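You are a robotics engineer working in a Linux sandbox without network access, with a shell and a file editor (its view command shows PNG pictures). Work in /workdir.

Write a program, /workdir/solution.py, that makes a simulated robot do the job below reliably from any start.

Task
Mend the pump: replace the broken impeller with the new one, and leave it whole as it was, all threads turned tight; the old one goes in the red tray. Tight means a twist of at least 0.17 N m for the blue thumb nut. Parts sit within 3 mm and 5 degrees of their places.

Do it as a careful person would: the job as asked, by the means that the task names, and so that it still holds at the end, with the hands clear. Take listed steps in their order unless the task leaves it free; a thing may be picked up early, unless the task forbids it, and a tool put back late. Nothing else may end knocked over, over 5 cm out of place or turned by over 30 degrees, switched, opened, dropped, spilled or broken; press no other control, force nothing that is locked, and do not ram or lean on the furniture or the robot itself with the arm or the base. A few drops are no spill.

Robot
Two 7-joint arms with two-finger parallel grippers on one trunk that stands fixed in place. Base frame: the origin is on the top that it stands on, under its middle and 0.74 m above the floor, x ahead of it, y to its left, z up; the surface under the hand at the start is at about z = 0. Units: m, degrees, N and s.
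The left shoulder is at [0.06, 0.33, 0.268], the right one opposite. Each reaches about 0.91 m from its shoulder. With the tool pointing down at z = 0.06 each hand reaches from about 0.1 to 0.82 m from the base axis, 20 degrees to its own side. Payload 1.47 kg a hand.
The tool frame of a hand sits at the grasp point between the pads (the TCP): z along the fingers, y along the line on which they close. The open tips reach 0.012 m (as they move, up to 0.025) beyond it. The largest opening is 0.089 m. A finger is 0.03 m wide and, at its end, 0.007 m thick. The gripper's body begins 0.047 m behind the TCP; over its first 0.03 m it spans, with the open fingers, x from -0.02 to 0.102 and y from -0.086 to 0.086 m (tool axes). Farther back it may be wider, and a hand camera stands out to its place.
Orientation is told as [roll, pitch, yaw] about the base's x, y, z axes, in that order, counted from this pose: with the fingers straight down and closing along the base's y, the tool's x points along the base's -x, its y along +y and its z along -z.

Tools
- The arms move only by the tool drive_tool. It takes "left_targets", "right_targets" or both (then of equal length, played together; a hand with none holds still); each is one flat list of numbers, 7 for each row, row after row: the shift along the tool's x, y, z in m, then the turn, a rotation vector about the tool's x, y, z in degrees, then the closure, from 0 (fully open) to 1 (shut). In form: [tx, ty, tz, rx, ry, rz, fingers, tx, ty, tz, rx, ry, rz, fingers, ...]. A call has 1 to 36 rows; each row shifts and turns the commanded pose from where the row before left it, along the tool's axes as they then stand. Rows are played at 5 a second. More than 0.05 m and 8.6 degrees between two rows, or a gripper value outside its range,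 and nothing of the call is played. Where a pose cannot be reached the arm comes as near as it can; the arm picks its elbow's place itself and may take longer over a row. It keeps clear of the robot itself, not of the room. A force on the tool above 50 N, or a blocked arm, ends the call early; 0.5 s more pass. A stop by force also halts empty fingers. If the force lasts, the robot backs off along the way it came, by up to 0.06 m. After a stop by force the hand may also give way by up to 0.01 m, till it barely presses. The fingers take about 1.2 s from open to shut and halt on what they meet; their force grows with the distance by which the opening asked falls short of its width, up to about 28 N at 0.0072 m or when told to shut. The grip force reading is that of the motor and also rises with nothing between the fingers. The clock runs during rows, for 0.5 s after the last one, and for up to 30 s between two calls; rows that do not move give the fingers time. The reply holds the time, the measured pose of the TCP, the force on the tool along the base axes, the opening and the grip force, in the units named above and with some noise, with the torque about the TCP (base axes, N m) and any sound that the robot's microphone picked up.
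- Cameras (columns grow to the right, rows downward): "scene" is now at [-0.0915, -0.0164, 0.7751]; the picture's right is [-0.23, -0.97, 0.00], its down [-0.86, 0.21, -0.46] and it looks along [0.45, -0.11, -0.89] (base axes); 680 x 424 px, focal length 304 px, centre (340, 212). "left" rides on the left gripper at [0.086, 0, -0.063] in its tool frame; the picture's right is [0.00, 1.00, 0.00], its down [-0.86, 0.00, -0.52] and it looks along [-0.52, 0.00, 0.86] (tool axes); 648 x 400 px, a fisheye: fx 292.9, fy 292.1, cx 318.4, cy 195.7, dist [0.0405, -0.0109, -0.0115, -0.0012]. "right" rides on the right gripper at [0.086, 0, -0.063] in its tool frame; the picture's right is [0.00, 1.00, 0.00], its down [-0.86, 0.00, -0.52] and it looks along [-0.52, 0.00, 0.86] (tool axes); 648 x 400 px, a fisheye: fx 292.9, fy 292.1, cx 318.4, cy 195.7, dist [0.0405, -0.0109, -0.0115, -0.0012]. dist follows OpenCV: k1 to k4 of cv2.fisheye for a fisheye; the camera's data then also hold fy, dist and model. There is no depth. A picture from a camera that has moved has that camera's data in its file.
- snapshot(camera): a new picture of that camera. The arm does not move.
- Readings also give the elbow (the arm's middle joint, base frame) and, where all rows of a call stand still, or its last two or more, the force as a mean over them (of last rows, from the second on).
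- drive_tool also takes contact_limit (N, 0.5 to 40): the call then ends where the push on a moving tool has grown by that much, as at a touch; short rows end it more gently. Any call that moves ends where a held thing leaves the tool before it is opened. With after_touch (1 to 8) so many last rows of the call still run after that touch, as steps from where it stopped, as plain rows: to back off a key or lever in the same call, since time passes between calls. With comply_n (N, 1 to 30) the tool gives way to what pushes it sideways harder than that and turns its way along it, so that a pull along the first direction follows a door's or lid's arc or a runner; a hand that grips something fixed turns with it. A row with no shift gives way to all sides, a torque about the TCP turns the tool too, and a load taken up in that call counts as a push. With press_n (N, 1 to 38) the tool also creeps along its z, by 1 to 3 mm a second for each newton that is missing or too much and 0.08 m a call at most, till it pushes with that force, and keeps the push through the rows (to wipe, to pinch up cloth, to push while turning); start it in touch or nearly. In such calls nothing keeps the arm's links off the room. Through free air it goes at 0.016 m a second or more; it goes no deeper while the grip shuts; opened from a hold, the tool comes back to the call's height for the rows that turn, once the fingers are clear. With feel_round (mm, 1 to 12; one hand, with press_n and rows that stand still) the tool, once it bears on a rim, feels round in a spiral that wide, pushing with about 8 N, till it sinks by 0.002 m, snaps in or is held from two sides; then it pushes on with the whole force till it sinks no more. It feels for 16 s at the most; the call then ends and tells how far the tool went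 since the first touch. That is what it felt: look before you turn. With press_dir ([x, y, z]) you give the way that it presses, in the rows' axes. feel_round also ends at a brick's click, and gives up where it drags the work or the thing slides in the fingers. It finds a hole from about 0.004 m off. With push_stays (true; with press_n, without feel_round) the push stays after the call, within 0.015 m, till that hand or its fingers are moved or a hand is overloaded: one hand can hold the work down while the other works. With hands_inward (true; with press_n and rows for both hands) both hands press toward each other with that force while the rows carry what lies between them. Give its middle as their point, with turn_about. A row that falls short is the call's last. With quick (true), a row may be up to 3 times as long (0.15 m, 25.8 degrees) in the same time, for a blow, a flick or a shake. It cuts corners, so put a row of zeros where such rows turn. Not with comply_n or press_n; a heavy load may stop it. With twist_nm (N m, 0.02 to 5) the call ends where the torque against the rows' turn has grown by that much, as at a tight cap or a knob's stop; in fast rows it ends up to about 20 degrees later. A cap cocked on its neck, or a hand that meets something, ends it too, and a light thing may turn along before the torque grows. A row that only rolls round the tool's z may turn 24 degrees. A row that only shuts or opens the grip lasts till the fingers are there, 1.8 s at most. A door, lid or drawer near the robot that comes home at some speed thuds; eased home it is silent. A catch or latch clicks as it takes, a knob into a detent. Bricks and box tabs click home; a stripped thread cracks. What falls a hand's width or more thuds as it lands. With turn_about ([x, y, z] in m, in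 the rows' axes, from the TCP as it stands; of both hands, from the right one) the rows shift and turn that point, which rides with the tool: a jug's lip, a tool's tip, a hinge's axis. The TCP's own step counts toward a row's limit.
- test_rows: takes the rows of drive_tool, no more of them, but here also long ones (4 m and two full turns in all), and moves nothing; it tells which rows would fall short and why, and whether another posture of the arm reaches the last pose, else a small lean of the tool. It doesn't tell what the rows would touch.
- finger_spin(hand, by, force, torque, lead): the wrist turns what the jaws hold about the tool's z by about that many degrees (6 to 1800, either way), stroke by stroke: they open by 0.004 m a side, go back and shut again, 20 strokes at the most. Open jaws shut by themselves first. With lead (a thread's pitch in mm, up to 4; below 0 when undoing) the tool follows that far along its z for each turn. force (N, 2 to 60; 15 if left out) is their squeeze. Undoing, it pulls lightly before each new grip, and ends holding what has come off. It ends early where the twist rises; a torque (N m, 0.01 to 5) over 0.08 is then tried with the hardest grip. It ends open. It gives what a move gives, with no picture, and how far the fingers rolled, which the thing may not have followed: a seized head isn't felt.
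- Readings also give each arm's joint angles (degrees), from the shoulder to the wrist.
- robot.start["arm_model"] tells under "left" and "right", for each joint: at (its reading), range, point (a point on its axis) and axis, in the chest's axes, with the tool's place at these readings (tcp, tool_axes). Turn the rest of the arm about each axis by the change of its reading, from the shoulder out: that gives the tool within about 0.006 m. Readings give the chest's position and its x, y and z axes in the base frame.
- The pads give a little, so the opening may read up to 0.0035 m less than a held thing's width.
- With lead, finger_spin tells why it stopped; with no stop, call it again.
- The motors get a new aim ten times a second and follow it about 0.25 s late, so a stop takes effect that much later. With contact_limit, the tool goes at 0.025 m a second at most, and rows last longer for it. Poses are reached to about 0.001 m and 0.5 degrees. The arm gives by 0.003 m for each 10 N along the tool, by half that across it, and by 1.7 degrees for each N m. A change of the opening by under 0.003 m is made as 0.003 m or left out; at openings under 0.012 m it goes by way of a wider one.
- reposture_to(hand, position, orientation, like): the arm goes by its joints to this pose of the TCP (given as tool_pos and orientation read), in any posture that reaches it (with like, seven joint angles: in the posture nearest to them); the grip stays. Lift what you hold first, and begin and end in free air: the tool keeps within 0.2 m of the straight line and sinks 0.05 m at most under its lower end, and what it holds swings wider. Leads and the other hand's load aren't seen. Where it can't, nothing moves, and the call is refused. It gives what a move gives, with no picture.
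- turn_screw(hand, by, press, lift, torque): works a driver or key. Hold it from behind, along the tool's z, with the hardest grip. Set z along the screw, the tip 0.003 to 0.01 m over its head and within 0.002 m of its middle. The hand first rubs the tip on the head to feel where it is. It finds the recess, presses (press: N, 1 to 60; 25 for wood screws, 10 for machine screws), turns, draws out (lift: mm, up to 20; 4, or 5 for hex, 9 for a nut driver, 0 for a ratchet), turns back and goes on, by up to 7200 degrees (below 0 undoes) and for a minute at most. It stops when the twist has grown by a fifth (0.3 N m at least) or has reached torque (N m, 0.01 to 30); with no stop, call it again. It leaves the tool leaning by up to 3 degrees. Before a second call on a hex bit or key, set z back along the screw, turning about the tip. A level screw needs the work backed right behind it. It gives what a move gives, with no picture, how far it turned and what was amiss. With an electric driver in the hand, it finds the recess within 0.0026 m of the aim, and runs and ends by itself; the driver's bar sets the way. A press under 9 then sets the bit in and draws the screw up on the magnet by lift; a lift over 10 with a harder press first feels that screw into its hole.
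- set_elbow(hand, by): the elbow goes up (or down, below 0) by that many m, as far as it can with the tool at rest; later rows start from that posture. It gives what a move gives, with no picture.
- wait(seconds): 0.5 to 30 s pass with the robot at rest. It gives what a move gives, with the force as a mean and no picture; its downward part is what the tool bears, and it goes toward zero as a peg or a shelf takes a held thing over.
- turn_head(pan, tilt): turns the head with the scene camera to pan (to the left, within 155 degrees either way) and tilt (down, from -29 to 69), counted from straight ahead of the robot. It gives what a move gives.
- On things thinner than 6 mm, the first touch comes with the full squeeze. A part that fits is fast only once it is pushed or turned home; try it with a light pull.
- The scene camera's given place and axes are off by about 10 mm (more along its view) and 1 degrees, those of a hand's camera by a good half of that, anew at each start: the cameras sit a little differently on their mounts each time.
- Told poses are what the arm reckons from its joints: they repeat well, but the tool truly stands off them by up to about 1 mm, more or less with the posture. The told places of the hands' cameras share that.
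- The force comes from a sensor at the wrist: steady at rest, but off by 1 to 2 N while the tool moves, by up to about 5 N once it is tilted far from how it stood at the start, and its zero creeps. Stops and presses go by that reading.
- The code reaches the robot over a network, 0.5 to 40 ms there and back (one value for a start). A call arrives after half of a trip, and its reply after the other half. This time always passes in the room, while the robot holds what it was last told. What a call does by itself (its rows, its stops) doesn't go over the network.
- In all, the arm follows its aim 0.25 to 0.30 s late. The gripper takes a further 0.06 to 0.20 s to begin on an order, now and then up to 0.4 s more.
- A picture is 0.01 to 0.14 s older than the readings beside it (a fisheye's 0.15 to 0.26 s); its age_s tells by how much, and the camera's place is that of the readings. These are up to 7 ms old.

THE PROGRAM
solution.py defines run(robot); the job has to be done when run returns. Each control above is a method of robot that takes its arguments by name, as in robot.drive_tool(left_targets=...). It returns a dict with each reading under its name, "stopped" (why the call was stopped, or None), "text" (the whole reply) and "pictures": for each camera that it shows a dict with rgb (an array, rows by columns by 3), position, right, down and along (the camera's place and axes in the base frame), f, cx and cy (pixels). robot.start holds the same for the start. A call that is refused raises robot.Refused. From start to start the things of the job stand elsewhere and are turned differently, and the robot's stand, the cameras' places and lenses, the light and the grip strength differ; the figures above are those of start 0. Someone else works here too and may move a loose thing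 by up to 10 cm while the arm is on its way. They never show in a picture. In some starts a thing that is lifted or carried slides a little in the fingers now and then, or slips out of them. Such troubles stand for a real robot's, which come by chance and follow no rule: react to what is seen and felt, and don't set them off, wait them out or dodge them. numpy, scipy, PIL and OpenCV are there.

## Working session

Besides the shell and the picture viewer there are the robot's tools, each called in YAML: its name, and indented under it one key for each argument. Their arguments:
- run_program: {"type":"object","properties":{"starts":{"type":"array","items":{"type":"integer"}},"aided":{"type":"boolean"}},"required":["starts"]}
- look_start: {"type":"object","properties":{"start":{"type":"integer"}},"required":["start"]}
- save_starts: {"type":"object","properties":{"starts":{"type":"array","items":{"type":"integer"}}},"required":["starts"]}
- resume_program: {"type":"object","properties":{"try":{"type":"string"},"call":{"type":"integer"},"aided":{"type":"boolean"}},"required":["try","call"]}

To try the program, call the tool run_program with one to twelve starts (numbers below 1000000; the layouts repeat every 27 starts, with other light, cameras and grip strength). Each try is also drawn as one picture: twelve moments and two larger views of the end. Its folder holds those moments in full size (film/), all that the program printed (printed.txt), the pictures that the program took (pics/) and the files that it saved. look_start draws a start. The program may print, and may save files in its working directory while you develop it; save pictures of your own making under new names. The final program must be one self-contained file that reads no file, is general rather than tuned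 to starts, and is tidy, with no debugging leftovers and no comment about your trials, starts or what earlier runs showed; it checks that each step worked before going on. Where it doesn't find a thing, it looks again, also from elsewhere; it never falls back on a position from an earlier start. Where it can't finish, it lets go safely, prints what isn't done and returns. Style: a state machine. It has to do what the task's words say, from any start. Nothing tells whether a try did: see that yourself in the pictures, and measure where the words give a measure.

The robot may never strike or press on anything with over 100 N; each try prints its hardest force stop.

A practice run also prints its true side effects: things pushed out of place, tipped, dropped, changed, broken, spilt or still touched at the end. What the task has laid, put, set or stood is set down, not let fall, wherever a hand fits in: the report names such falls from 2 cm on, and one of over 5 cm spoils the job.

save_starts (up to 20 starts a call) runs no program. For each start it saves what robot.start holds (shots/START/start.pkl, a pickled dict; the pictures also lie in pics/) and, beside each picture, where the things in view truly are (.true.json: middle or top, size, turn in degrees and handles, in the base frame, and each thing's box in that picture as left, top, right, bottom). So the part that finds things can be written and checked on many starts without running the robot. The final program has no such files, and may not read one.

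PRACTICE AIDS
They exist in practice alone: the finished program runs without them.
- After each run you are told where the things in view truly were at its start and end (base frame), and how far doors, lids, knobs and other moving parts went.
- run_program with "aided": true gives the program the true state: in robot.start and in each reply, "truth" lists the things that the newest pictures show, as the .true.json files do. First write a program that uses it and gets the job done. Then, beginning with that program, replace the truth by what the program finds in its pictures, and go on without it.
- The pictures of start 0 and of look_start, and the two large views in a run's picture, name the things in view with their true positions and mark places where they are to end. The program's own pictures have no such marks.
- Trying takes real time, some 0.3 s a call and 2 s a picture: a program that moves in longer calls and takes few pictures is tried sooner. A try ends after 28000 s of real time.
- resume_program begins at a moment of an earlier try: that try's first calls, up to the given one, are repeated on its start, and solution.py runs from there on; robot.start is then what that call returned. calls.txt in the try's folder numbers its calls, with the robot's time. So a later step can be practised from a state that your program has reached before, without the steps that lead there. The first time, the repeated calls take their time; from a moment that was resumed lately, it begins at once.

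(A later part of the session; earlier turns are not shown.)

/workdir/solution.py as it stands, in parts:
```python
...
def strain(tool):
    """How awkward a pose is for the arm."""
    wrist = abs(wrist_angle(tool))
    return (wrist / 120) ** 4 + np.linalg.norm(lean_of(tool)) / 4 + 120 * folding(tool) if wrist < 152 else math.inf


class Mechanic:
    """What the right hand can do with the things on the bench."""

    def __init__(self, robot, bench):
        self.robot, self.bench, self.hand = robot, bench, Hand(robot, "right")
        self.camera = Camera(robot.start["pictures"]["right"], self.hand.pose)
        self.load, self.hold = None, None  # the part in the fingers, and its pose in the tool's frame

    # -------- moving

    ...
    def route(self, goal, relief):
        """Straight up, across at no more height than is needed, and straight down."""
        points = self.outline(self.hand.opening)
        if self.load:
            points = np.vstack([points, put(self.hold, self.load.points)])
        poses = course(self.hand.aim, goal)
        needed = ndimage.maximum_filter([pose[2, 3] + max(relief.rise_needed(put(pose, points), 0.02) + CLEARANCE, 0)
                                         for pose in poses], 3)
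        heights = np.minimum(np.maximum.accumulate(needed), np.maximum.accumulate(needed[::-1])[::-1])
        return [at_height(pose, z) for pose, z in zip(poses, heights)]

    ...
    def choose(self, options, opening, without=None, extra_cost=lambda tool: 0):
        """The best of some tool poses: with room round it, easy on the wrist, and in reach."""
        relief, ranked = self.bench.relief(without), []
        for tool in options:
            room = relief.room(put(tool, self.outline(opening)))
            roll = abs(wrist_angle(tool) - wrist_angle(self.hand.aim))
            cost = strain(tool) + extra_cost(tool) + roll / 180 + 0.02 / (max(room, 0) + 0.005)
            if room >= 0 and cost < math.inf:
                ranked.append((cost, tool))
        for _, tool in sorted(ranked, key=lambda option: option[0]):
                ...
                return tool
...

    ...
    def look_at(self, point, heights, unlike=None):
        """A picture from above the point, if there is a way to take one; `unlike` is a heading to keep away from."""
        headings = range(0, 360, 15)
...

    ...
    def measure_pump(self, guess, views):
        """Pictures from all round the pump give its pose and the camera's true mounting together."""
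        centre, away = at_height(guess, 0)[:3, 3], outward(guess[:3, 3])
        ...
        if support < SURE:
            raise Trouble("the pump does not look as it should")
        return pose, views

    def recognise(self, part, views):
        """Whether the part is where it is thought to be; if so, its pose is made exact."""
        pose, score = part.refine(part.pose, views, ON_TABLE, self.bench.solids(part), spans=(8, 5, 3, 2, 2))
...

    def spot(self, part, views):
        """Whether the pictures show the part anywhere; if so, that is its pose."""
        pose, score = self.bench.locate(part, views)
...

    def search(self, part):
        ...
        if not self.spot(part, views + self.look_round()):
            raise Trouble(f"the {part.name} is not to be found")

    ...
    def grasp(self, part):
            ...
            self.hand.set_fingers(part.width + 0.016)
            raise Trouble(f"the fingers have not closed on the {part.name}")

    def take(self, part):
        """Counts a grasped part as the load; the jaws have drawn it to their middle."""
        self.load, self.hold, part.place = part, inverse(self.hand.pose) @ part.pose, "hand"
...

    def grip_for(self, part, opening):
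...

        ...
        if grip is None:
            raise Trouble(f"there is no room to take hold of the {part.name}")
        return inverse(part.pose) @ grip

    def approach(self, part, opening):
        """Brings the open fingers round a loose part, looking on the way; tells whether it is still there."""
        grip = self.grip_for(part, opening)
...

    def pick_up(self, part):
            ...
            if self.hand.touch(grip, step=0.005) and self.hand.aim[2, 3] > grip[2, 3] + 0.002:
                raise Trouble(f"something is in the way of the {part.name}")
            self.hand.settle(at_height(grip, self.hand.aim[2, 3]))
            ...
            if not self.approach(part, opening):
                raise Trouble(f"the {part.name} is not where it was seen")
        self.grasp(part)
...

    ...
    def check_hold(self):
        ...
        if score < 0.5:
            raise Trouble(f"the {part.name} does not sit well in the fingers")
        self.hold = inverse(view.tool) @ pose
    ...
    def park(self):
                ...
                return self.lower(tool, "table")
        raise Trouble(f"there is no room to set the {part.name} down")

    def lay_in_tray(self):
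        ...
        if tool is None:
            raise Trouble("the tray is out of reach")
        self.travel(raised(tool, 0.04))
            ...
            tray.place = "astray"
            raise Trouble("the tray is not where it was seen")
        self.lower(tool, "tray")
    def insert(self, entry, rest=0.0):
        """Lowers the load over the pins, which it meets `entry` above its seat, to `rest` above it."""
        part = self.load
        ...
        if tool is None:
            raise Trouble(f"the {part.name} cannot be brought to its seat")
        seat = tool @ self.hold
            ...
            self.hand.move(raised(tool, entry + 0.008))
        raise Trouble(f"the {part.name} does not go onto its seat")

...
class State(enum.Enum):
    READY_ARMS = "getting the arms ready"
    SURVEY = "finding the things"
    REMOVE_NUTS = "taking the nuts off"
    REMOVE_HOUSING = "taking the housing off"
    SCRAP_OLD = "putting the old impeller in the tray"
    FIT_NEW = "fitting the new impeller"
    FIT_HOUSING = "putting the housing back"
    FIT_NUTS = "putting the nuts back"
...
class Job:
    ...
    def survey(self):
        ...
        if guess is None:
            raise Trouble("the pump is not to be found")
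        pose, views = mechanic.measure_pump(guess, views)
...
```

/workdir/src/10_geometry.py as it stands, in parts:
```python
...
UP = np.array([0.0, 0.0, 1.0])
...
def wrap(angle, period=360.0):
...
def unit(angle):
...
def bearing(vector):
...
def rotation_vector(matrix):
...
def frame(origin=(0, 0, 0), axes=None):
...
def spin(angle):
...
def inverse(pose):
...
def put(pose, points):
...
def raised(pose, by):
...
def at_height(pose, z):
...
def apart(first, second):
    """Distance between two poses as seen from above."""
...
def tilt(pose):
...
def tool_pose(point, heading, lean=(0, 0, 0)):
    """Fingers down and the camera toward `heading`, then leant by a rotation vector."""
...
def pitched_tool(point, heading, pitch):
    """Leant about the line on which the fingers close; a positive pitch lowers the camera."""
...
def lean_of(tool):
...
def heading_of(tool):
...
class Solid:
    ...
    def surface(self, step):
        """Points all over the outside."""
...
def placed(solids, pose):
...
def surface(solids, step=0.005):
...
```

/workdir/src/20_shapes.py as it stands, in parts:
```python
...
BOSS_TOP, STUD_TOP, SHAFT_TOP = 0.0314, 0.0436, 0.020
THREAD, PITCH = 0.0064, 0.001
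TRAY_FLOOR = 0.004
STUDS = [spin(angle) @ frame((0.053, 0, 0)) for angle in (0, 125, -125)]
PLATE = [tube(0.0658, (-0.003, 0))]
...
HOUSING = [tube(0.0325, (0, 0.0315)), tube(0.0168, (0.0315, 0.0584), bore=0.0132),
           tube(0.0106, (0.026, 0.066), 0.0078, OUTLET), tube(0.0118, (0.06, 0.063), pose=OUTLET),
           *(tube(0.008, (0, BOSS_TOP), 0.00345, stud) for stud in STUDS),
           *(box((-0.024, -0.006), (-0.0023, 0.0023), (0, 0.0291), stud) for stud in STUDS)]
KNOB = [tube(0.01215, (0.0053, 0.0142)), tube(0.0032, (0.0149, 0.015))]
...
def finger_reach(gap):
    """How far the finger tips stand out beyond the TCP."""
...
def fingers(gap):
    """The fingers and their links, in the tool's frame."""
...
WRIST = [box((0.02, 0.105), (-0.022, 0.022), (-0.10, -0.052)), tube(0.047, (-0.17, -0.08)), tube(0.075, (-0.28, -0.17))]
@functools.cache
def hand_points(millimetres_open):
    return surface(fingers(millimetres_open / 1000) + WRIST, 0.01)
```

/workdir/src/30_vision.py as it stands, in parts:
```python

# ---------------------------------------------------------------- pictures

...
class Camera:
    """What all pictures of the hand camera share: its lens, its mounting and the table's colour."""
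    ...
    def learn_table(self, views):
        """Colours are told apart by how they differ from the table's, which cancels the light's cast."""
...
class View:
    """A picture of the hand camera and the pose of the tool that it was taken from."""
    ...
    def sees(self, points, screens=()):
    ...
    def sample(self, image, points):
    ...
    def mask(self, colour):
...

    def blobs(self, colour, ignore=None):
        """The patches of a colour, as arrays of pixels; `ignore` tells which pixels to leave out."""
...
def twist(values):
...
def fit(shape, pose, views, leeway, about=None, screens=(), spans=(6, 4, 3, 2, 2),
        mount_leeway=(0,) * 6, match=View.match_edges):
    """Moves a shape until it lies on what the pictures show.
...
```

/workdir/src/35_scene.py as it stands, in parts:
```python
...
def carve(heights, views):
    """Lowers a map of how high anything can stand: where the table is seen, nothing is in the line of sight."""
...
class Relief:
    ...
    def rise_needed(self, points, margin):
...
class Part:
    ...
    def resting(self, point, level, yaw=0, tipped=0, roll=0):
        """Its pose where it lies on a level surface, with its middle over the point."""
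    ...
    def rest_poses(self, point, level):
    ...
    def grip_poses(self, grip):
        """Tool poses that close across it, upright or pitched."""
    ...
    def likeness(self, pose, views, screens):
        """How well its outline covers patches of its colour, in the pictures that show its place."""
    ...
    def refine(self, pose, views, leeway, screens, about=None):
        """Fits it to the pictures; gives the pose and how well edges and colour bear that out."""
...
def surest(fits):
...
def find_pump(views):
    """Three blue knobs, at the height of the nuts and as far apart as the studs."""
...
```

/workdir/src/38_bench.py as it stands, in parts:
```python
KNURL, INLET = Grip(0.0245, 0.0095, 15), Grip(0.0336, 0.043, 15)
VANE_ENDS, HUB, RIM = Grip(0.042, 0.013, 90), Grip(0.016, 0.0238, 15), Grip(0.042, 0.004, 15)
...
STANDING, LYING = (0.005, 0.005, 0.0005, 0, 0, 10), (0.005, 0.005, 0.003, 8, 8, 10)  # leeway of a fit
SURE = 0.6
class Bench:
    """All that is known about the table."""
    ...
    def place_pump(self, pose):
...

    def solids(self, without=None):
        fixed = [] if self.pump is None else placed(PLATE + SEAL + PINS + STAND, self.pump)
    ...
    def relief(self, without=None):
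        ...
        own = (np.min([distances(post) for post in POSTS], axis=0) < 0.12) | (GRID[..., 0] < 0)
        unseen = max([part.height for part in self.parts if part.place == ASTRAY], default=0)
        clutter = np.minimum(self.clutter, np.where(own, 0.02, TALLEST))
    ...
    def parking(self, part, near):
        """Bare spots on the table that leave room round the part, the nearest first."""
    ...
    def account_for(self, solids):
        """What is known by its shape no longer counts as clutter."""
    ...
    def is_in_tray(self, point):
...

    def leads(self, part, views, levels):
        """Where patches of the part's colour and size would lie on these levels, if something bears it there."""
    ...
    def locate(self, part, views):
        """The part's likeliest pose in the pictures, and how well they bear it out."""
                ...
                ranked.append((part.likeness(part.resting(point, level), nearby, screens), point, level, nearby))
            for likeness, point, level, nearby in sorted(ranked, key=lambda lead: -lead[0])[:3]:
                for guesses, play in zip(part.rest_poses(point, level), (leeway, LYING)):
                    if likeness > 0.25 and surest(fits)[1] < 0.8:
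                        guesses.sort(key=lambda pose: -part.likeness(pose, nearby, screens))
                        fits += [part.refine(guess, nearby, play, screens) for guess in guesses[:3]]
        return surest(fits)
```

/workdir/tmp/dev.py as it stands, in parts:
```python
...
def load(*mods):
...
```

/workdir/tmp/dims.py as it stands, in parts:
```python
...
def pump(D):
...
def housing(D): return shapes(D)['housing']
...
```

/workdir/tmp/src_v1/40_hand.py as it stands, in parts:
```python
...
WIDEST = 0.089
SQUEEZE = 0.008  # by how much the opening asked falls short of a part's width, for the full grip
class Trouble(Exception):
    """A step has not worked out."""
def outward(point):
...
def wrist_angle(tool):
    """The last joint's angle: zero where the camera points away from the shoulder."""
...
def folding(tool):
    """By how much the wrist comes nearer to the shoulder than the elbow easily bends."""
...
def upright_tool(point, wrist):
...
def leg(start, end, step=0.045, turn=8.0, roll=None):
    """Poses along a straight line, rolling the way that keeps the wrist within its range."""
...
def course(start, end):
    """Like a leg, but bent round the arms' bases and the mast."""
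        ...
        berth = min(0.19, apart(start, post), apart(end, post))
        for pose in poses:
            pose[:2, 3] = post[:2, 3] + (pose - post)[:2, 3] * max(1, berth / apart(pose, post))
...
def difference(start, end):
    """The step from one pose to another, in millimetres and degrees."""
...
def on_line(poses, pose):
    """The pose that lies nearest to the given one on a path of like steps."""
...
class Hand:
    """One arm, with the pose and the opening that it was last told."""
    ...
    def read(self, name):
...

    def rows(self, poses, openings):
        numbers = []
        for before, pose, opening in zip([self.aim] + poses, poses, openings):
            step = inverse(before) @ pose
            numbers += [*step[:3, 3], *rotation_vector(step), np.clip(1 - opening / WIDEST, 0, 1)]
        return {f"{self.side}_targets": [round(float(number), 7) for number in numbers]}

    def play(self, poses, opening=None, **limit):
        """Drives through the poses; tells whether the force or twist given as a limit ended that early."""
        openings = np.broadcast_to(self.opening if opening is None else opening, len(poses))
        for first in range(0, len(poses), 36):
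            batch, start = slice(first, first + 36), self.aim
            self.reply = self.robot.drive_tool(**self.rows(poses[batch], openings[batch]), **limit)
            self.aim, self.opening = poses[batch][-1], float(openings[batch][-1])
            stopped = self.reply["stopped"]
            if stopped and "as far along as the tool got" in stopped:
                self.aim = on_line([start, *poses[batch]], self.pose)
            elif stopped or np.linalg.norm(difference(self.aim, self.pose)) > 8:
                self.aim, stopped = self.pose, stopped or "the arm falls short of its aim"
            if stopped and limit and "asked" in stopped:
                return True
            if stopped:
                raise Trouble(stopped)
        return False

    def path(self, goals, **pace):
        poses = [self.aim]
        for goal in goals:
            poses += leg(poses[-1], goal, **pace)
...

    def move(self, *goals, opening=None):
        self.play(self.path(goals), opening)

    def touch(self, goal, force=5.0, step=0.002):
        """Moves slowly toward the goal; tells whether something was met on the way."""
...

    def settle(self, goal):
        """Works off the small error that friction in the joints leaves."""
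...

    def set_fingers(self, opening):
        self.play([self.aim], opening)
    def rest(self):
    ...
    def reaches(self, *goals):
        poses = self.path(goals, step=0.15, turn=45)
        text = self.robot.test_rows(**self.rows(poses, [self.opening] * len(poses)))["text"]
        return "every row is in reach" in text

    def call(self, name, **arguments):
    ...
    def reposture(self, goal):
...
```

```bash
cd /workdir && python3 - <<'E'
p='src/38_bench.py'; s=open(p).read()
a=s.index('            for likeness, point, level, nearby in sorted(ranked')
s=s[:a]+'''            for likeness, point, level, nearby in sorted(ranked, key=lambda lead: -lead[0])[:3]:
                if likeness < 0.25 or surest(fits)[1] > 0.72:
                    break
                for guesses, play in zip(part.rest_poses(point, level), (leeway, LYING)):
                    guesses.sort(key=lambda pose: -part.likeness(pose, nearby, screens))
                    fits += [part.refine(guess, nearby, play, screens) for guess in guesses[:3]]
        return surest(fits)
'''
open(p,'w').write(s)

p='src/40_hand.py'; s=open(p).read()
a=s.index('    def rows(self'); b=s.index('    def path(self')
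s=s[:a]+'''    def rows(self, poses, openings):
        """The rows for the poses, and where they end. Rows count in tenths of a millimetre, so the rest is carried on."""
        numbers, aim = [], self.aim
        for pose, opening in zip(poses, openings):
            step = inverse(aim) @ pose
            row = np.round([*step[:3, 3], *rotation_vector(step), np.clip(1 - opening / WIDEST, 0, 1)], 4)
            numbers, aim = numbers + row.tolist(), aim @ twist(row[:6])
        return {f"{self.side}_targets": numbers}, aim

    def play(self, poses, opening=None, **limit):
        """Drives through the poses; tells whether the force or twist given as a limit ended that early."""
        self.opening = self.opening if opening is None else opening
        for first in range(0, len(poses), 36):
            batch, start = poses[first:first + 36], self.aim
            rows, end = self.rows(batch, [self.opening] * len(batch))
            self.reply = self.robot.drive_tool(**rows, **limit)
            self.aim, stopped = end, self.reply["stopped"]
            if stopped and "as far along as the tool got" in stopped:
                self.aim = on_line([start, *batch], self.pose)
            elif stopped or np.linalg.norm(difference(self.aim, self.pose)) > 8:
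                self.aim, stopped = self.pose, stopped or "the arm falls short of its aim"
            if stopped and limit and "asked" in stopped:
                return True
            if stopped:
                raise Trouble(stopped)
        return False

'''+s[b:]
s=s.replace("def rows(self, poses, openings):","def rows(self, poses):").replace("for pose, opening in zip(poses, openings):","for pose in poses:").replace("np.clip(1 - opening / WIDEST, 0, 1)","np.clip(1 - self.opening / WIDEST, 0, 1)").replace("self.rows(batch, [self.opening] * len(batch))","self.rows(batch)")
s=s.replace('''    def move(self, *goals, opening=None):
        self.play(self.path(goals), opening)
''','''    def move(self, *goals):
        self.play(self.path(goals))
''')
a=s.index('    def settle(self'); b=s.index('    def set_fingers')
s=s[:a]+s[b:]
s=s.replace('''        poses = self.path(goals, step=0.15, turn=45)
        text = self.robot.test_rows(**self.rows(poses, [self.opening] * len(poses)))["text"]
        return "every row is in reach" in text
''','''        rows, _ = self.rows(self.path(goals, step=0.15, turn=45))
        return "every row is in reach" in self.robot.test_rows(**rows)["text"]
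''')
open(p,'w').write(s)
E
cat > src/50_mechanic.py <<'E'


# ---------------------------------------------------------------- looking, fetching and setting down

CLEARANCE = 0.015
HOVER = 0.05
LOOKOUTS = [tool_pose((0.36, -0.38, 0.36), 0), tool_pose((0.36, -0.14, 0.36), 0), tool_pose((0.30, 0.06, 0.36), 40)]
CALIBRATION = [(-120, 0.04, 0.2), (-60, -0.05, 0.17), (0, 0.05, 0.2), (0, -0.05, 0.17),
               (60, 0.05, 0.17), (120, -0.04, 0.2), (120, 0.04, 0.17)]  # wrist angle, sideways, height
IN_HAND = (0.0004, 0.0006, 0.004, 0.3, 3, 4)
NUDGES = [(0, 0), (0.0007, 0), (-0.0007, 0), (0, 0.0007), (0, -0.0007), (0.0014, 0), (-0.0014, 0)]


def strain(tool):
    """How awkward a pose is for the arm."""
    wrist = abs(wrist_angle(tool))
    return (wrist / 120) ** 4 + np.linalg.norm(lean_of(tool)) / 4 + 120 * folding(tool) if wrist < 152 else math.inf


class Mechanic:
    """What the right hand can do with the things on the bench."""

    def __init__(self, robot, bench):
        self.robot, self.bench, self.hand = robot, bench, Hand(robot, "right")
        self.camera = Camera(robot.start["pictures"]["right"], self.hand.pose)
        self.load, self.grip = None, None  # the part in the fingers, and how they have taken it
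        self.hold = None  # its pose in the tool's frame

    # -------- moving

    def route(self, goal, relief):
        """Straight up, across at no more height than is needed, and straight down."""
        points = hand_points(self.hand.opening)
        if self.load:
            points = np.vstack([points, put(self.hold, self.load.points)])
        poses = course(self.hand.aim, goal)
        needed = ndimage.maximum_filter([pose[2, 3] + max(relief.rise_needed(put(pose, points), 0.02) + CLEARANCE, 0)
                                         for pose in poses], 3)
        heights = np.minimum(np.maximum.accumulate(needed), np.maximum.accumulate(needed[::-1])[::-1])
        return [at_height(pose, z) for pose, z in zip(poses, heights)]

    def travel(self, goal):
        self.hand.move(*self.route(goal, self.bench.relief()), goal)

    def choose(self, options, opening, without=None, extra_cost=lambda tool: 0):
        """The best of some tool poses: with room round it, easy on the wrist, and in reach."""
        relief, ranked = self.bench.relief(without), []
        for tool in options:
            room = relief.room(put(tool, hand_points(opening)))
            roll = abs(wrist_angle(tool) - wrist_angle(self.hand.aim))
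            cost = strain(tool) + extra_cost(tool) + roll / 180 + 0.02 / (max(room, 0) + 0.005)
            if room >= 0 and cost < math.inf:
                ranked.append((cost, tool))
        for _, tool in sorted(ranked, key=lambda option: option[0])[:30]:
            across = self.route(tool, relief)
            if self.hand.reaches(*across[:-1:3], across[-1], tool):
                return tool
        return None

    def descend(self, tool):
        """Lowers the open fingers with care; tells whether they have got there."""
        return not self.hand.touch(tool, step=0.005) or self.hand.aim[2, 3] < tool[2, 3] + 0.002

    # -------- looking

    def look(self):
        self.hand.rest()
        picture = self.robot.snapshot(camera="right")["pictures"]["right"]
        view = View(self.camera, picture, self.hand.pose, self.hand.gap)
        if self.bench.pump is not None:
            self.bench.clutter = carve(self.bench.clutter, [view])
        return view

    def look_at(self, point, heights, unlike=None):
        """A picture from above the point, if there is a way to take one; `unlike` is a heading to keep away from."""
        headings = range(0, 360, 15)
        if unlike is not None:
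            headings = [heading for heading in headings if 55 < abs(wrap(heading - unlike)) < 125]
        for height in heights:
            tools = [tool_pose(point + height * UP + ahead * unit(heading), heading)
                     for heading in headings for ahead in (0, 0.04)]
            tool = self.choose(tools, self.hand.opening, extra_cost=lambda tool: 20 * apart(tool, frame(point)))
            if tool is not None:
                self.travel(tool)
                return [self.look()]
        return []

    def look_round(self):
        views = []
        for lookout in LOOKOUTS:
            self.travel(lookout)
            views.append(self.look())
        return views

    def measure_pump(self, guess, views):
        """Pictures from all round the pump give its pose and the camera's true mounting together."""
        centre, away = at_height(guess, 0)[:3, 3], outward(guess[:3, 3])
        self.travel(tool_pose(centre + 0.34 * UP, away))
        views = [*views, self.look()]
        for wrist, sideways, height in CALIBRATION:
            tool = tool_pose(centre + sideways * unit(away - wrist + 90) + height * UP, away - wrist)
            if self.hand.reaches(tool):
                self.hand.move(tool)
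                views.append(self.look())
        knobs = [solid for stud in STUDS for solid in placed(KNOB, raised(stud, BOSS_TOP))]
        leeway, mount = (0.02, 0.02, 0, 0, 0, 8), (0.006, 0.006, 0.006, 0.8, 0.8, 0.8)
        pose, _ = fit(knobs[::2], guess, views, leeway, spans=(45, 30, 15, 8), mount_leeway=mount, match=View.match_knobs)
        pose, support = fit(PLATE + HOUSING + knobs, pose, views, leeway, mount_leeway=mount)
        if support < SURE:
            raise Trouble("the pump does not look as it should")
        return pose, views

    def recognise(self, part, views):
        """Whether the part is where it is thought to be; if so, its pose is made exact."""
        leeway = STANDING if tilt(part.pose) < 1 else LYING
        pose, score = part.refine(part.pose, views, leeway, self.bench.solids(part))
        if score > SURE:
            part.pose = pose
        return score > SURE

    def spot(self, part, views):
        """Whether the pictures show the part anywhere; if so, that is its pose."""
        pose, score = self.bench.locate(part, views)
        if score > SURE:
            part.pose, part.place = pose, LOOSE
        return score > SURE

    def search(self, part):
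        """Looks for a part where it was last seen, then round that place, and then all over the table."""
        part.place, views = ASTRAY, []
        centre = at_height(self.bench.pump if part.pose is None else part.pose, 0)[:3, 3]
        for point in [centre, centre] + [centre + 0.12 * unit(angle) for angle in range(0, 360, 90)]:
            views += self.look_at(point, (0.22, 0.3), heading_of(views[-1].tool) if len(views) == 1 else None)
            if len(views) > 1 and self.spot(part, views):
                return
        if not self.spot(part, views + self.look_round()):
            raise Trouble(f"the {part.name} is not to be found")

    def measure_hold(self, view):
        """Finds how the load now sits in the fingers; tells whether the picture shows it there."""
        pose = view.tool @ self.hold
        about = tool_pose(put(pose, self.grip.centre * UP), heading_of(view.tool))
        pose, score = self.load.refine(pose, [view], IN_HAND, self.bench.solids(), about)
        if score > 0.5:
            self.hold = inverse(view.tool) @ pose
        return score > 0.5

    # -------- fetching

    def grasp(self, part, grip):
        self.hand.set_fingers(grip.width - SQUEEZE)
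        if not -0.004 < self.hand.gap - grip.width < 0.003:
            raise Trouble(f"the fingers have not closed on the {part.name}")

    def take(self, part, grip):
        """Counts a grasped part as the load; the jaws have drawn it to their middle."""
        self.load, self.grip, self.hold, part.place = part, grip, inverse(self.hand.pose) @ part.pose, HAND
        self.hold[1, 3] -= put(self.hold, grip.centre * UP)[1]

    def plan_grip(self, part):
        """Opens the fingers for the best grip that there is room for; gives it, and the tool's pose in the part's frame."""
        def strain_when_upright(tool):
            relative = inverse(part.pose) @ tool
            if relative[2, 0] < -0.55:
                return math.inf  # the camera would meet the table
            return (180 - tilt(relative)) / 2 + (strain(part.seat @ relative) if part.period == 360 else 0)

        for grip, slack in itertools.product([part.rescue] if part.tumbled else part.grips, (0.016, 0.008)):
            tool = self.choose(part.grip_poses(grip), grip.width + slack, part, strain_when_upright)
            if tool is not None:
                self.hand.set_fingers(grip.width + slack)
                return grip, inverse(part.pose) @ tool
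        raise Trouble(f"there is no room to take hold of the {part.name}")

    def approach(self, part, relative):
        """Brings the open fingers round a loose part, looking on the way; tells whether it is still there."""
        tool = part.pose @ relative
        views = self.look_at(at_height(part.pose, tool[2, 3])[:3, 3], (HOVER, 0.1, 0.16), unlike=heading_of(tool))
        if views and not self.recognise(part, views):
            return False
        self.travel(raised(part.pose @ relative, HOVER))
        if not self.recognise(part, views + [self.look()]):
            return False
        measured = part.pose
        self.hand.move(raised(measured @ relative, HOVER))
        there = self.descend(measured @ relative) and self.recognise(part, [self.look()])
        there, part.pose = there and apart(part.pose, measured) < 0.0025, measured
        return there

    def pick_up(self, part):
        grip, relative = self.plan_grip(part)
        if part.place == SEAT:
            self.travel(raised(part.pose @ relative, 0.03))
            if not self.descend(part.pose @ relative):
                raise Trouble(f"something is in the way of the {part.name}")
        elif not self.approach(part, relative):
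            part.place = ASTRAY
            raise Trouble(f"the {part.name} is not where it was seen")
        self.grasp(part, grip)
        self.take(part, grip)

    def lift(self):
        """Draws the load straight up, till it is clear of any pins."""
        part = self.load
        rise = self.bench.relief().rise_needed(put(part.pose, part.points), 0)
        if rise > 0.005 and self.hand.touch(raised(self.hand.aim, rise + 0.002), force=12, step=0.005):
            self.hand.move(part.pose @ inverse(self.hold))
            self.release(SEAT if apart(part.pose, part.seat) < 0.003 else ASTRAY)
            raise Trouble(f"the {part.name} does not come off")

    # -------- setting down

    def release(self, place):
        part = self.load
        part.pose, part.place, self.load = self.hand.pose @ self.hold, place, None
        self.hand.set_fingers(self.grip.width + 0.012)
        self.hand.move(raised(self.hand.aim, 0.035))

    def confirm(self, part):
        """Sees how a part that was let go has come to rest."""
        if part.tumbled or not self.recognise(part, [self.look()]):
            self.search(part)

    def landings(self, spot, level):
        """Tool poses at which the load, or else a finger, meets the level with the load over the spot."""
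        points = np.vstack([put(self.hold, self.load.points), surface(fingers(self.grip.width + 0.012)) + 0.001 * UP])
        tools = []
        for pitch in range(-64, 25, 8):
            tool = pitched_tool((0, 0, 0), 0, pitch)
            tool = at_height(frame(-put(tool @ self.hold, self.load.middle)) @ tool, level - put(tool, points)[:, 2].min())
            tools += [frame((*spot[:2], 0)) @ spin(heading) @ tool for heading in range(0, 360, 15)]
        return tools

    def lower(self, tool, level):
        """Lowers the load until it bears on the level, and lets go."""
        part = self.load
        met = self.hand.touch(raised(tool, -0.008), force=3.5, step=0.003)
        if not met or self.hand.aim[2, 3] > tool[2, 3] + 0.012:
            raise Trouble(f"the {part.name} finds no footing")
        pose = self.hand.pose @ self.hold
        self.release(LOOSE)
        if not part.tumbled:
            part.pose = part.resting(put(pose, part.middle), level, bearing(pose[:, 0]))

    def park(self):
        """Sets the load down on a bare spot, as nearly upright as the arm can turn it."""
        part = self.load
        for spot in self.bench.parking(part, self.hand.aim[:3, 3]):
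            tool = self.choose(self.landings(spot, 0), self.grip.width + 0.012, extra_cost=lambda tool: tilt(tool @ self.hold))
            if tool is not None:
                self.travel(raised(tool, 0.02))
                view = self.look()
                if view.is_bare(spot, part.radius + 0.01, placed(part.shape + part.trim, view.tool @ self.hold)):
                    self.measure_hold(view)
                    self.lower(tool, 0)
                    return self.confirm(part)
        raise Trouble(f"there is no room to set the {part.name} down")

    def lay_in_tray(self):
        part, tray = self.load, self.bench.tray
        tools = [tool for along in (0, 0.025, -0.025) for tool in self.landings(put(tray.pose, (along, 0, 0)), TRAY_FLOOR)]
        tool = self.choose(tools, self.grip.width + 0.012,
                           extra_cost=lambda tool: 20 * apart(tool @ self.hold, tray.pose) + tilt(tool @ self.hold) / 10)
        if tool is None:
            raise Trouble("the tray is out of reach")
        self.travel(raised(tool, 0.04))
        before = tray.pose
        if not self.recognise(tray, [self.look()]) or apart(tray.pose, before) > 0.006:
            tray.place = ASTRAY
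            raise Trouble("the tray is not where it was seen")
        self.lower(tool, TRAY_FLOOR)
        if not self.bench.shows_in_tray(part, self.look()):
            self.search(part)
        if not self.bench.is_in_tray(put(part.pose, part.middle)):
            raise Trouble(f"the {part.name} has not stayed in the tray")
        part.place = SCRAPPED

    def insert(self, entry, rest=0.0):
        """Lowers the load over the pins, which it meets `entry` above its seat, to `rest` above it."""
        part = self.load
        tool = self.choose([part.seat @ spin(yaw) @ inverse(self.hold) for yaw in range(0, 360, part.period or 15)],
                           self.grip.width + 0.012)
        if tool is None:
            raise Trouble(f"the {part.name} cannot be brought to its seat")
        seat = tool @ self.hold
        self.travel(raised(tool, entry + CLEARANCE))
        for ahead, aside in NUDGES:
            if not self.measure_hold(self.look()):
                raise Trouble(f"the {part.name} does not sit well in the fingers")
            tool = frame(tool[:3, :2] @ (ahead, aside)) @ seat @ inverse(self.hold)
            self.hand.move(raised(tool, entry + 0.008))
            self.hand.touch(raised(tool, rest - 0.002))
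            if (self.hand.pose @ self.hold)[2, 3] - seat[2, 3] < rest + 0.002:
                return
            self.hand.move(raised(tool, entry + 0.008))
        raise Trouble(f"the {part.name} does not go onto its seat")

    def fit_on_pins(self, entry):
        part = self.load
        self.insert(entry)
        self.release(LOOSE)
        part.pose = at_height(part.pose, part.seat[2, 3])
        self.confirm(part)
        askew = wrap(bearing(part.pose[:, 0]) - bearing(part.seat[:, 0]), part.period)
        if np.linalg.norm((part.pose - part.seat)[:3, 3]) > 0.0025 or max(tilt(part.pose), abs(askew)) > 4:
            raise Trouble(f"the {part.name} does not sit in its place")
        part.place = SEAT

    # -------- after trouble

    def free_hand(self):
        """Sets down what the fingers still hold, and opens them."""
        self.hand.rest()
        if self.load and self.hand.gap > self.grip.width - 0.004:
            self.park()
        elif self.load:
            self.load.pose, self.load.place, self.load = self.hand.pose @ self.hold, ASTRAY, None
        if self.hand.opening < self.hand.gap + 0.004:
            self.hand.set_fingers(min(self.hand.gap + 0.012, WIDEST))

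    def take_stock(self):
        """Looks over the table; what is not seen where it was is astray."""
        views = self.look_round()
        for part in self.bench.parts:
            if part.place == LOOSE and not self.recognise(part, views):
                part.place = ASTRAY
E
cat > src/55_threads.py <<'E'


# ---------------------------------------------------------------- the threads

SWEEPS = [(-144, 144), (-144, 96), (-96, 144), (-96, 96), (-144, 48), (-48, 144), (-48, 48)]  # of the wrist angle
NUT_OPENING = 0.034
SNUG, TIGHT, FIRM = 0.1, 0.17, 0.26  # N m: where a nut bears, what the task asks, and what is aimed at


class Spanner:
    """Turns one thumb nut on its stud, stroke by stroke. A growing wrist angle tightens it."""

    def __init__(self, mechanic, nut):
        self.mechanic, self.hand, self.nut = mechanic, mechanic.hand, nut
        self.low, self.high = next((sweep for sweep in SWEEPS if self.has_room(*sweep)), (0, 0))
        if self.low == self.high:
            raise Trouble("there is no room to turn the nut")
        self.strokes = range(math.ceil(2 * 360 * THREAD / PITCH / (self.high - self.low)))
        self.idle_force, self.idle_torque = 0.0, 0.0  # what the wrist reads with open fingers

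    @property
    def height(self):
        return self.nut.pose[2, 3] - self.nut.seat[2, 3]

    def tool(self, wrist, height):
        """The grip on the nut at some height above its seat."""
        return upright_tool(put(self.nut.seat, (height + KNURL.centre - DEPTH + finger_reach(KNURL.width)) * UP), wrist)

    def has_room(self, low, high):
        tools, relief = [self.tool(wrist, 0) for wrist in range(low, high + 1, 24)], self.mechanic.bench.relief()
        return (all(relief.rise_needed(put(tool, surface(WRIST, 0.02)), 0.01) < 0 for tool in tools)
                and self.hand.reaches(raised(tools[0], 0.05), *tools[::2], tools[-1]))

    def take_hold(self, wrist):
        """Opens the fingers, rolls to the wrist angle and grips the nut."""
        start, end = self.tool(wrist_angle(self.hand.aim), self.height), self.tool(wrist, self.height)
        if apart(self.hand.aim, start) > 0.003 or self.hand.aim[2, 3] > start[2, 3] + 0.012:
            self.hand.set_fingers(NUT_OPENING + 0.006)
            self.mechanic.travel(raised(end, 0.03))
            if not self.mechanic.descend(end):
                raise Trouble("something is in the way of the nut")
        else:
            self.hand.play([self.hand.aim] + leg(self.hand.aim, start) + leg(start, end, turn=24), NUT_OPENING)
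        self.idle_force, self.idle_torque = self.hand.read("force")[2], self.hand.read("ft_torque")[2]
        self.mechanic.grasp(self.nut, KNURL)

    def turn(self, wrist, **limit):
        """Rolls to the wrist angle, following the thread; tells whether the twist rose to the limit."""
        start, before = self.hand.aim, wrist_angle(self.hand.aim)
        end = raised(start @ spin(wrist - before), PITCH * (before - wrist) / 360)
        stopped = self.hand.play(leg(start, end, turn=24), **limit)
        sunk = PITCH * (wrist_angle(self.hand.aim) - before) / 360
        self.nut.pose = raised(self.nut.seat, np.clip(self.height - sunk, 0, THREAD))
        return stopped

    def unscrew(self):
        """Ends holding the nut, once a light pull shows that it has left the thread."""
        for _ in self.strokes:
            self.take_hold(self.high)
            self.turn(self.low)
            hold = inverse(self.hand.pose) @ self.nut.pose
            self.hand.play([raised(self.hand.aim, 0.0025)] * 3)
            if self.hand.read("force")[2] - self.idle_force > -2.5:
                self.nut.pose = self.hand.pose @ hold
                return self.mechanic.take(self.nut, KNURL)
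        raise Trouble("the nut does not come off its thread")

    def run_down(self):
        """Turns the nut until it meets resistance; tells whether that is where it should bear on the housing."""
        for _ in self.strokes:
            if self.turn(self.high, twist_nm=SNUG):
                return self.height < 0.0015
            self.take_hold(self.low)
        return False

    def tighten(self):
        """Turns on by small steps and gives the greatest twist that the nut has withstood."""
        self.take_hold(self.low)
        greatest = 0.0
        for wrist in range(self.low + 5, self.high, 5):
            self.turn(wrist)
            greatest = max(greatest, self.idle_torque - self.hand.read("ft_torque")[2])
            if greatest >= FIRM:
                break
        return greatest

    def let_go(self):
        self.hand.set_fingers(NUT_OPENING + 0.006)
        self.hand.move(raised(self.hand.aim, 0.035))
E
cat > src/60_job.py <<'E'


# ---------------------------------------------------------------- the job

PATIENCE = 10  # how often a state may be entered


class State(enum.Enum):
    READY_ARMS = "getting the arms ready"
    SURVEY = "finding the pump"
    SEARCH = "looking for a part"
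    SET_RIGHT = "standing a fallen part up"
    REMOVE_NUT = "taking a nut off"
    REMOVE_HOUSING = "taking the housing off"
    SCRAP_OLD = "putting the old impeller in the tray"
    FIT_NEW = "fitting the new impeller"
    FIT_HOUSING = "putting the housing back"
    FIT_NUT = "putting a nut back"
    TIGHTEN = "tightening a nut"
    INSPECT = "looking the work over"
    RECOVER = "recovering"
    FINISH = "finishing"


class Job:
    """The state machine. Each state does one piece of work and checks it; what is left to do decides the next."""

    def __init__(self, robot):
        self.robot, self.bench = robot, Bench()
        self.mechanic = Mechanic(robot, self.bench)
        self.hand = self.mechanic.hand
        self.tight, self.inspected = set(), False

    def run(self, state=State.READY_ARMS):
        visits = collections.Counter()
        while state is not State.FINISH and visits[state] < PATIENCE:
            visits[state] += 1
            try:
                getattr(self, state.name.lower())()
                state = self.next_state()
            except (Trouble, self.robot.Refused) as trouble:
                print(f"While {state.value}: {trouble}")
                state = State.RECOVER
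        self.finish()

    def next_state(self):
        bench = self.bench
        opening = bench.new.place != SEAT
        due = {State.SURVEY: bench.pump is None,
               State.SEARCH: bench.lying(ASTRAY),
               State.SET_RIGHT: bench.fallen(),
               State.REMOVE_NUT: opening and self.nuts(SEAT),
               State.REMOVE_HOUSING: opening and bench.housing.place == SEAT,
               State.SCRAP_OLD: bench.old.place != SCRAPPED,
               State.FIT_NEW: opening,
               State.FIT_HOUSING: bench.housing.place != SEAT,
               State.FIT_NUT: self.nuts(LOOSE),
               State.TIGHTEN: len(self.tight) < len(bench.nuts),
               State.INSPECT: not self.inspected}
        return next((state for state in due if due[state]), State.FINISH)

    def nuts(self, place):
        return [nut for nut in self.bench.nuts if nut.place == place]

    # -------- the states

    def ready_arms(self):
        for hand, goal in ((Hand(self.robot, "left"), (0.26, 0.30, 0.50)), (self.hand, (0.36, -0.33, 0.40))):
            above = at_height(hand.aim, max(hand.aim[2, 3], 0.38))
            hand.play(leg(hand.aim, above, roll=0) + leg(above, tool_pose(goal, 180), roll=0))
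        self.hand.reposture(raised(LOOKOUTS[0], 0.02))

    def survey(self):
        mechanic, bench = self.mechanic, self.bench
        views = mechanic.look_round()
        mechanic.camera.learn_table(views)
        guess = find_pump(views)
        if guess is None:
            raise Trouble("the pump is not to be found")
        pose, views = mechanic.measure_pump(guess, views)
        bench.place_pump(pose)
        bench.clutter = carve(bench.clutter, views)
        bench.account_for(bench.solids())
        for part in bench.lying(ASTRAY):
            mechanic.spot(part, views)
            bench.account_for(part.solids)

    def search(self):
        part = self.bench.lying(ASTRAY)[0]
        self.mechanic.search(part)
        self.bench.account_for(part.solids)

    def set_right(self):
        self.mechanic.pick_up(self.bench.fallen()[0])
        self.mechanic.park()

    def remove_nut(self):
        Spanner(self.mechanic, self.nuts(SEAT)[0]).unscrew()
        self.mechanic.lift()
        self.mechanic.park()

    def remove_housing(self):
        self.mechanic.pick_up(self.bench.housing)
        self.mechanic.park()

    def scrap_old(self):
        self.mechanic.pick_up(self.bench.old)
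        self.mechanic.lay_in_tray()

    def fit_new(self):
        self.mechanic.pick_up(self.bench.new)
        if self.mechanic.grip is HUB:  # too short a hold to go far with: it is only to get it out of a tight spot
            self.mechanic.park()
        else:
            self.mechanic.fit_on_pins(SHAFT_TOP)

    def fit_housing(self):
        self.mechanic.pick_up(self.bench.housing)
        self.mechanic.fit_on_pins(STUD_TOP)

    def fit_nut(self):
        nut = self.nuts(LOOSE)[0]
        spanner = Spanner(self.mechanic, nut)
        self.mechanic.pick_up(nut)
        self.mechanic.insert(STUD_TOP - BOSS_TOP, THREAD)
        nut.pose, nut.place, self.mechanic.load = raised(nut.seat, THREAD), SEAT, None
        if not spanner.run_down():
            spanner.unscrew()
            raise Trouble("the nut does not run down its thread")
        spanner.let_go()

    def tighten(self):
        nut = next(nut for nut in self.bench.nuts if nut not in self.tight)
        spanner = Spanner(self.mechanic, nut)
        twist_held = spanner.tighten()
        spanner.let_go()
        if twist_held < 1.2 * TIGHT:
            raise Trouble("the nut is not tight yet")
        self.tight.add(nut)

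    def inspect(self):
        bench = self.bench
        views = self.mechanic.look_at(bench.tray.pose[:3, 3], (0.15, 0.22, 0.3)) or self.mechanic.look_round()
        if not any(bench.shows_in_tray(bench.old, view) for view in views):
            bench.old.place = bench.tray.place = ASTRAY
            raise Trouble("the old impeller is not to be seen in the tray")
        self.inspected = True

    def recover(self):
        self.mechanic.free_hand()
        self.mechanic.take_stock()

    def finish(self):
        """Empties the hand, takes it out of the way, and tells what is not done."""
        bench, hand = self.bench, self.hand
        with contextlib.suppress(Trouble, self.robot.Refused):
            self.mechanic.free_hand()
        with contextlib.suppress(Trouble, self.robot.Refused):
            if self.mechanic.load:
                hand.touch(at_height(hand.aim, 0.0), force=3.5, step=0.005)
                self.mechanic.release(LOOSE)
            self.mechanic.travel(LOOKOUTS[1])
        wanted = {part: SCRAPPED if part is bench.old else SEAT for part in bench.parts if part is not bench.tray}
        undone = [f"a {part.name} is {part.place}, not {place}" for part, place in wanted.items() if part.place != place]
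        undone += [f"{len(bench.nuts) - len(self.tight)} nuts are not tightened"] * (len(self.tight) < len(bench.nuts))
        print("Not done: " + "; ".join(undone) + "." if undone else "The pump is mended.")


def run(robot):
    Job(robot).run()
E
python3 - <<'E'
p='/workdir/src/50_mechanic.py'; s=open(p).read()
s=s.replace('''        self.grasp(part, grip)
        self.take(part, grip)

    def lift''','''        self.grasp(part, grip)
        self.take(part, grip)
        self.lift()

    def lift''')
open(p,'w').write(s)
p='/workdir/src/38_bench.py'; s=open(p).read()
s=s.replace('''    def solids(self, without=None):''','''    def lying(self, place):
        return [part for part in self.parts if part.place == place]

    def fallen(self):
        """Parts that are still needed, and have tumbled or lie on the pump."""
        return [part for part in self.lying(LOOSE)
                if part not in (self.old, self.tray) and (part.tumbled or part.pose[2, 3] > 0.03)]

    def solids(self, without=None):''')
s=s.replace('''    def leads(self''','''    def shows_in_tray(self, part, view):
        return any(self.is_in_tray(point) for point, _ in self.leads(part, [view], (TRAY_FLOOR,)))

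    def leads(self''')
s=s.replace("unseen = max([part.height for part in self.parts if part.place == ASTRAY], default=0)","unseen = max([part.height for part in self.lying(ASTRAY)], default=0)")
open(p,'w').write(s)
p='/workdir/src/30_vision.py'; s=open(p).read()
s=s.replace('''    def blobs(self''','''    def is_bare(self, spot, radius, screens):
        """Whether the table shows all round the spot, as far as that can be seen."""
        points = np.array([spot + share * radius * unit(angle) for share in (0.3, 0.6, 1) for angle in range(0, 360, 15)])
        return np.sum(~self.sample(self.mask("table"), points[self.sees(points, screens)])) < 0.25 * len(points)

    def blobs(self''')
open(p,'w').write(s)
p='/workdir/src/20_shapes.py'; s=open(p).read()
s=s.replace('''def hand_points(millimetres_open):
    return surface(fingers(millimetres_open / 1000) + WRIST, 0.01)''','''def hand_points(opening):
    return surface(fingers(opening) + WRIST, 0.01)''')
open(p,'w').write(s)
E
```

```text
(no output)
```

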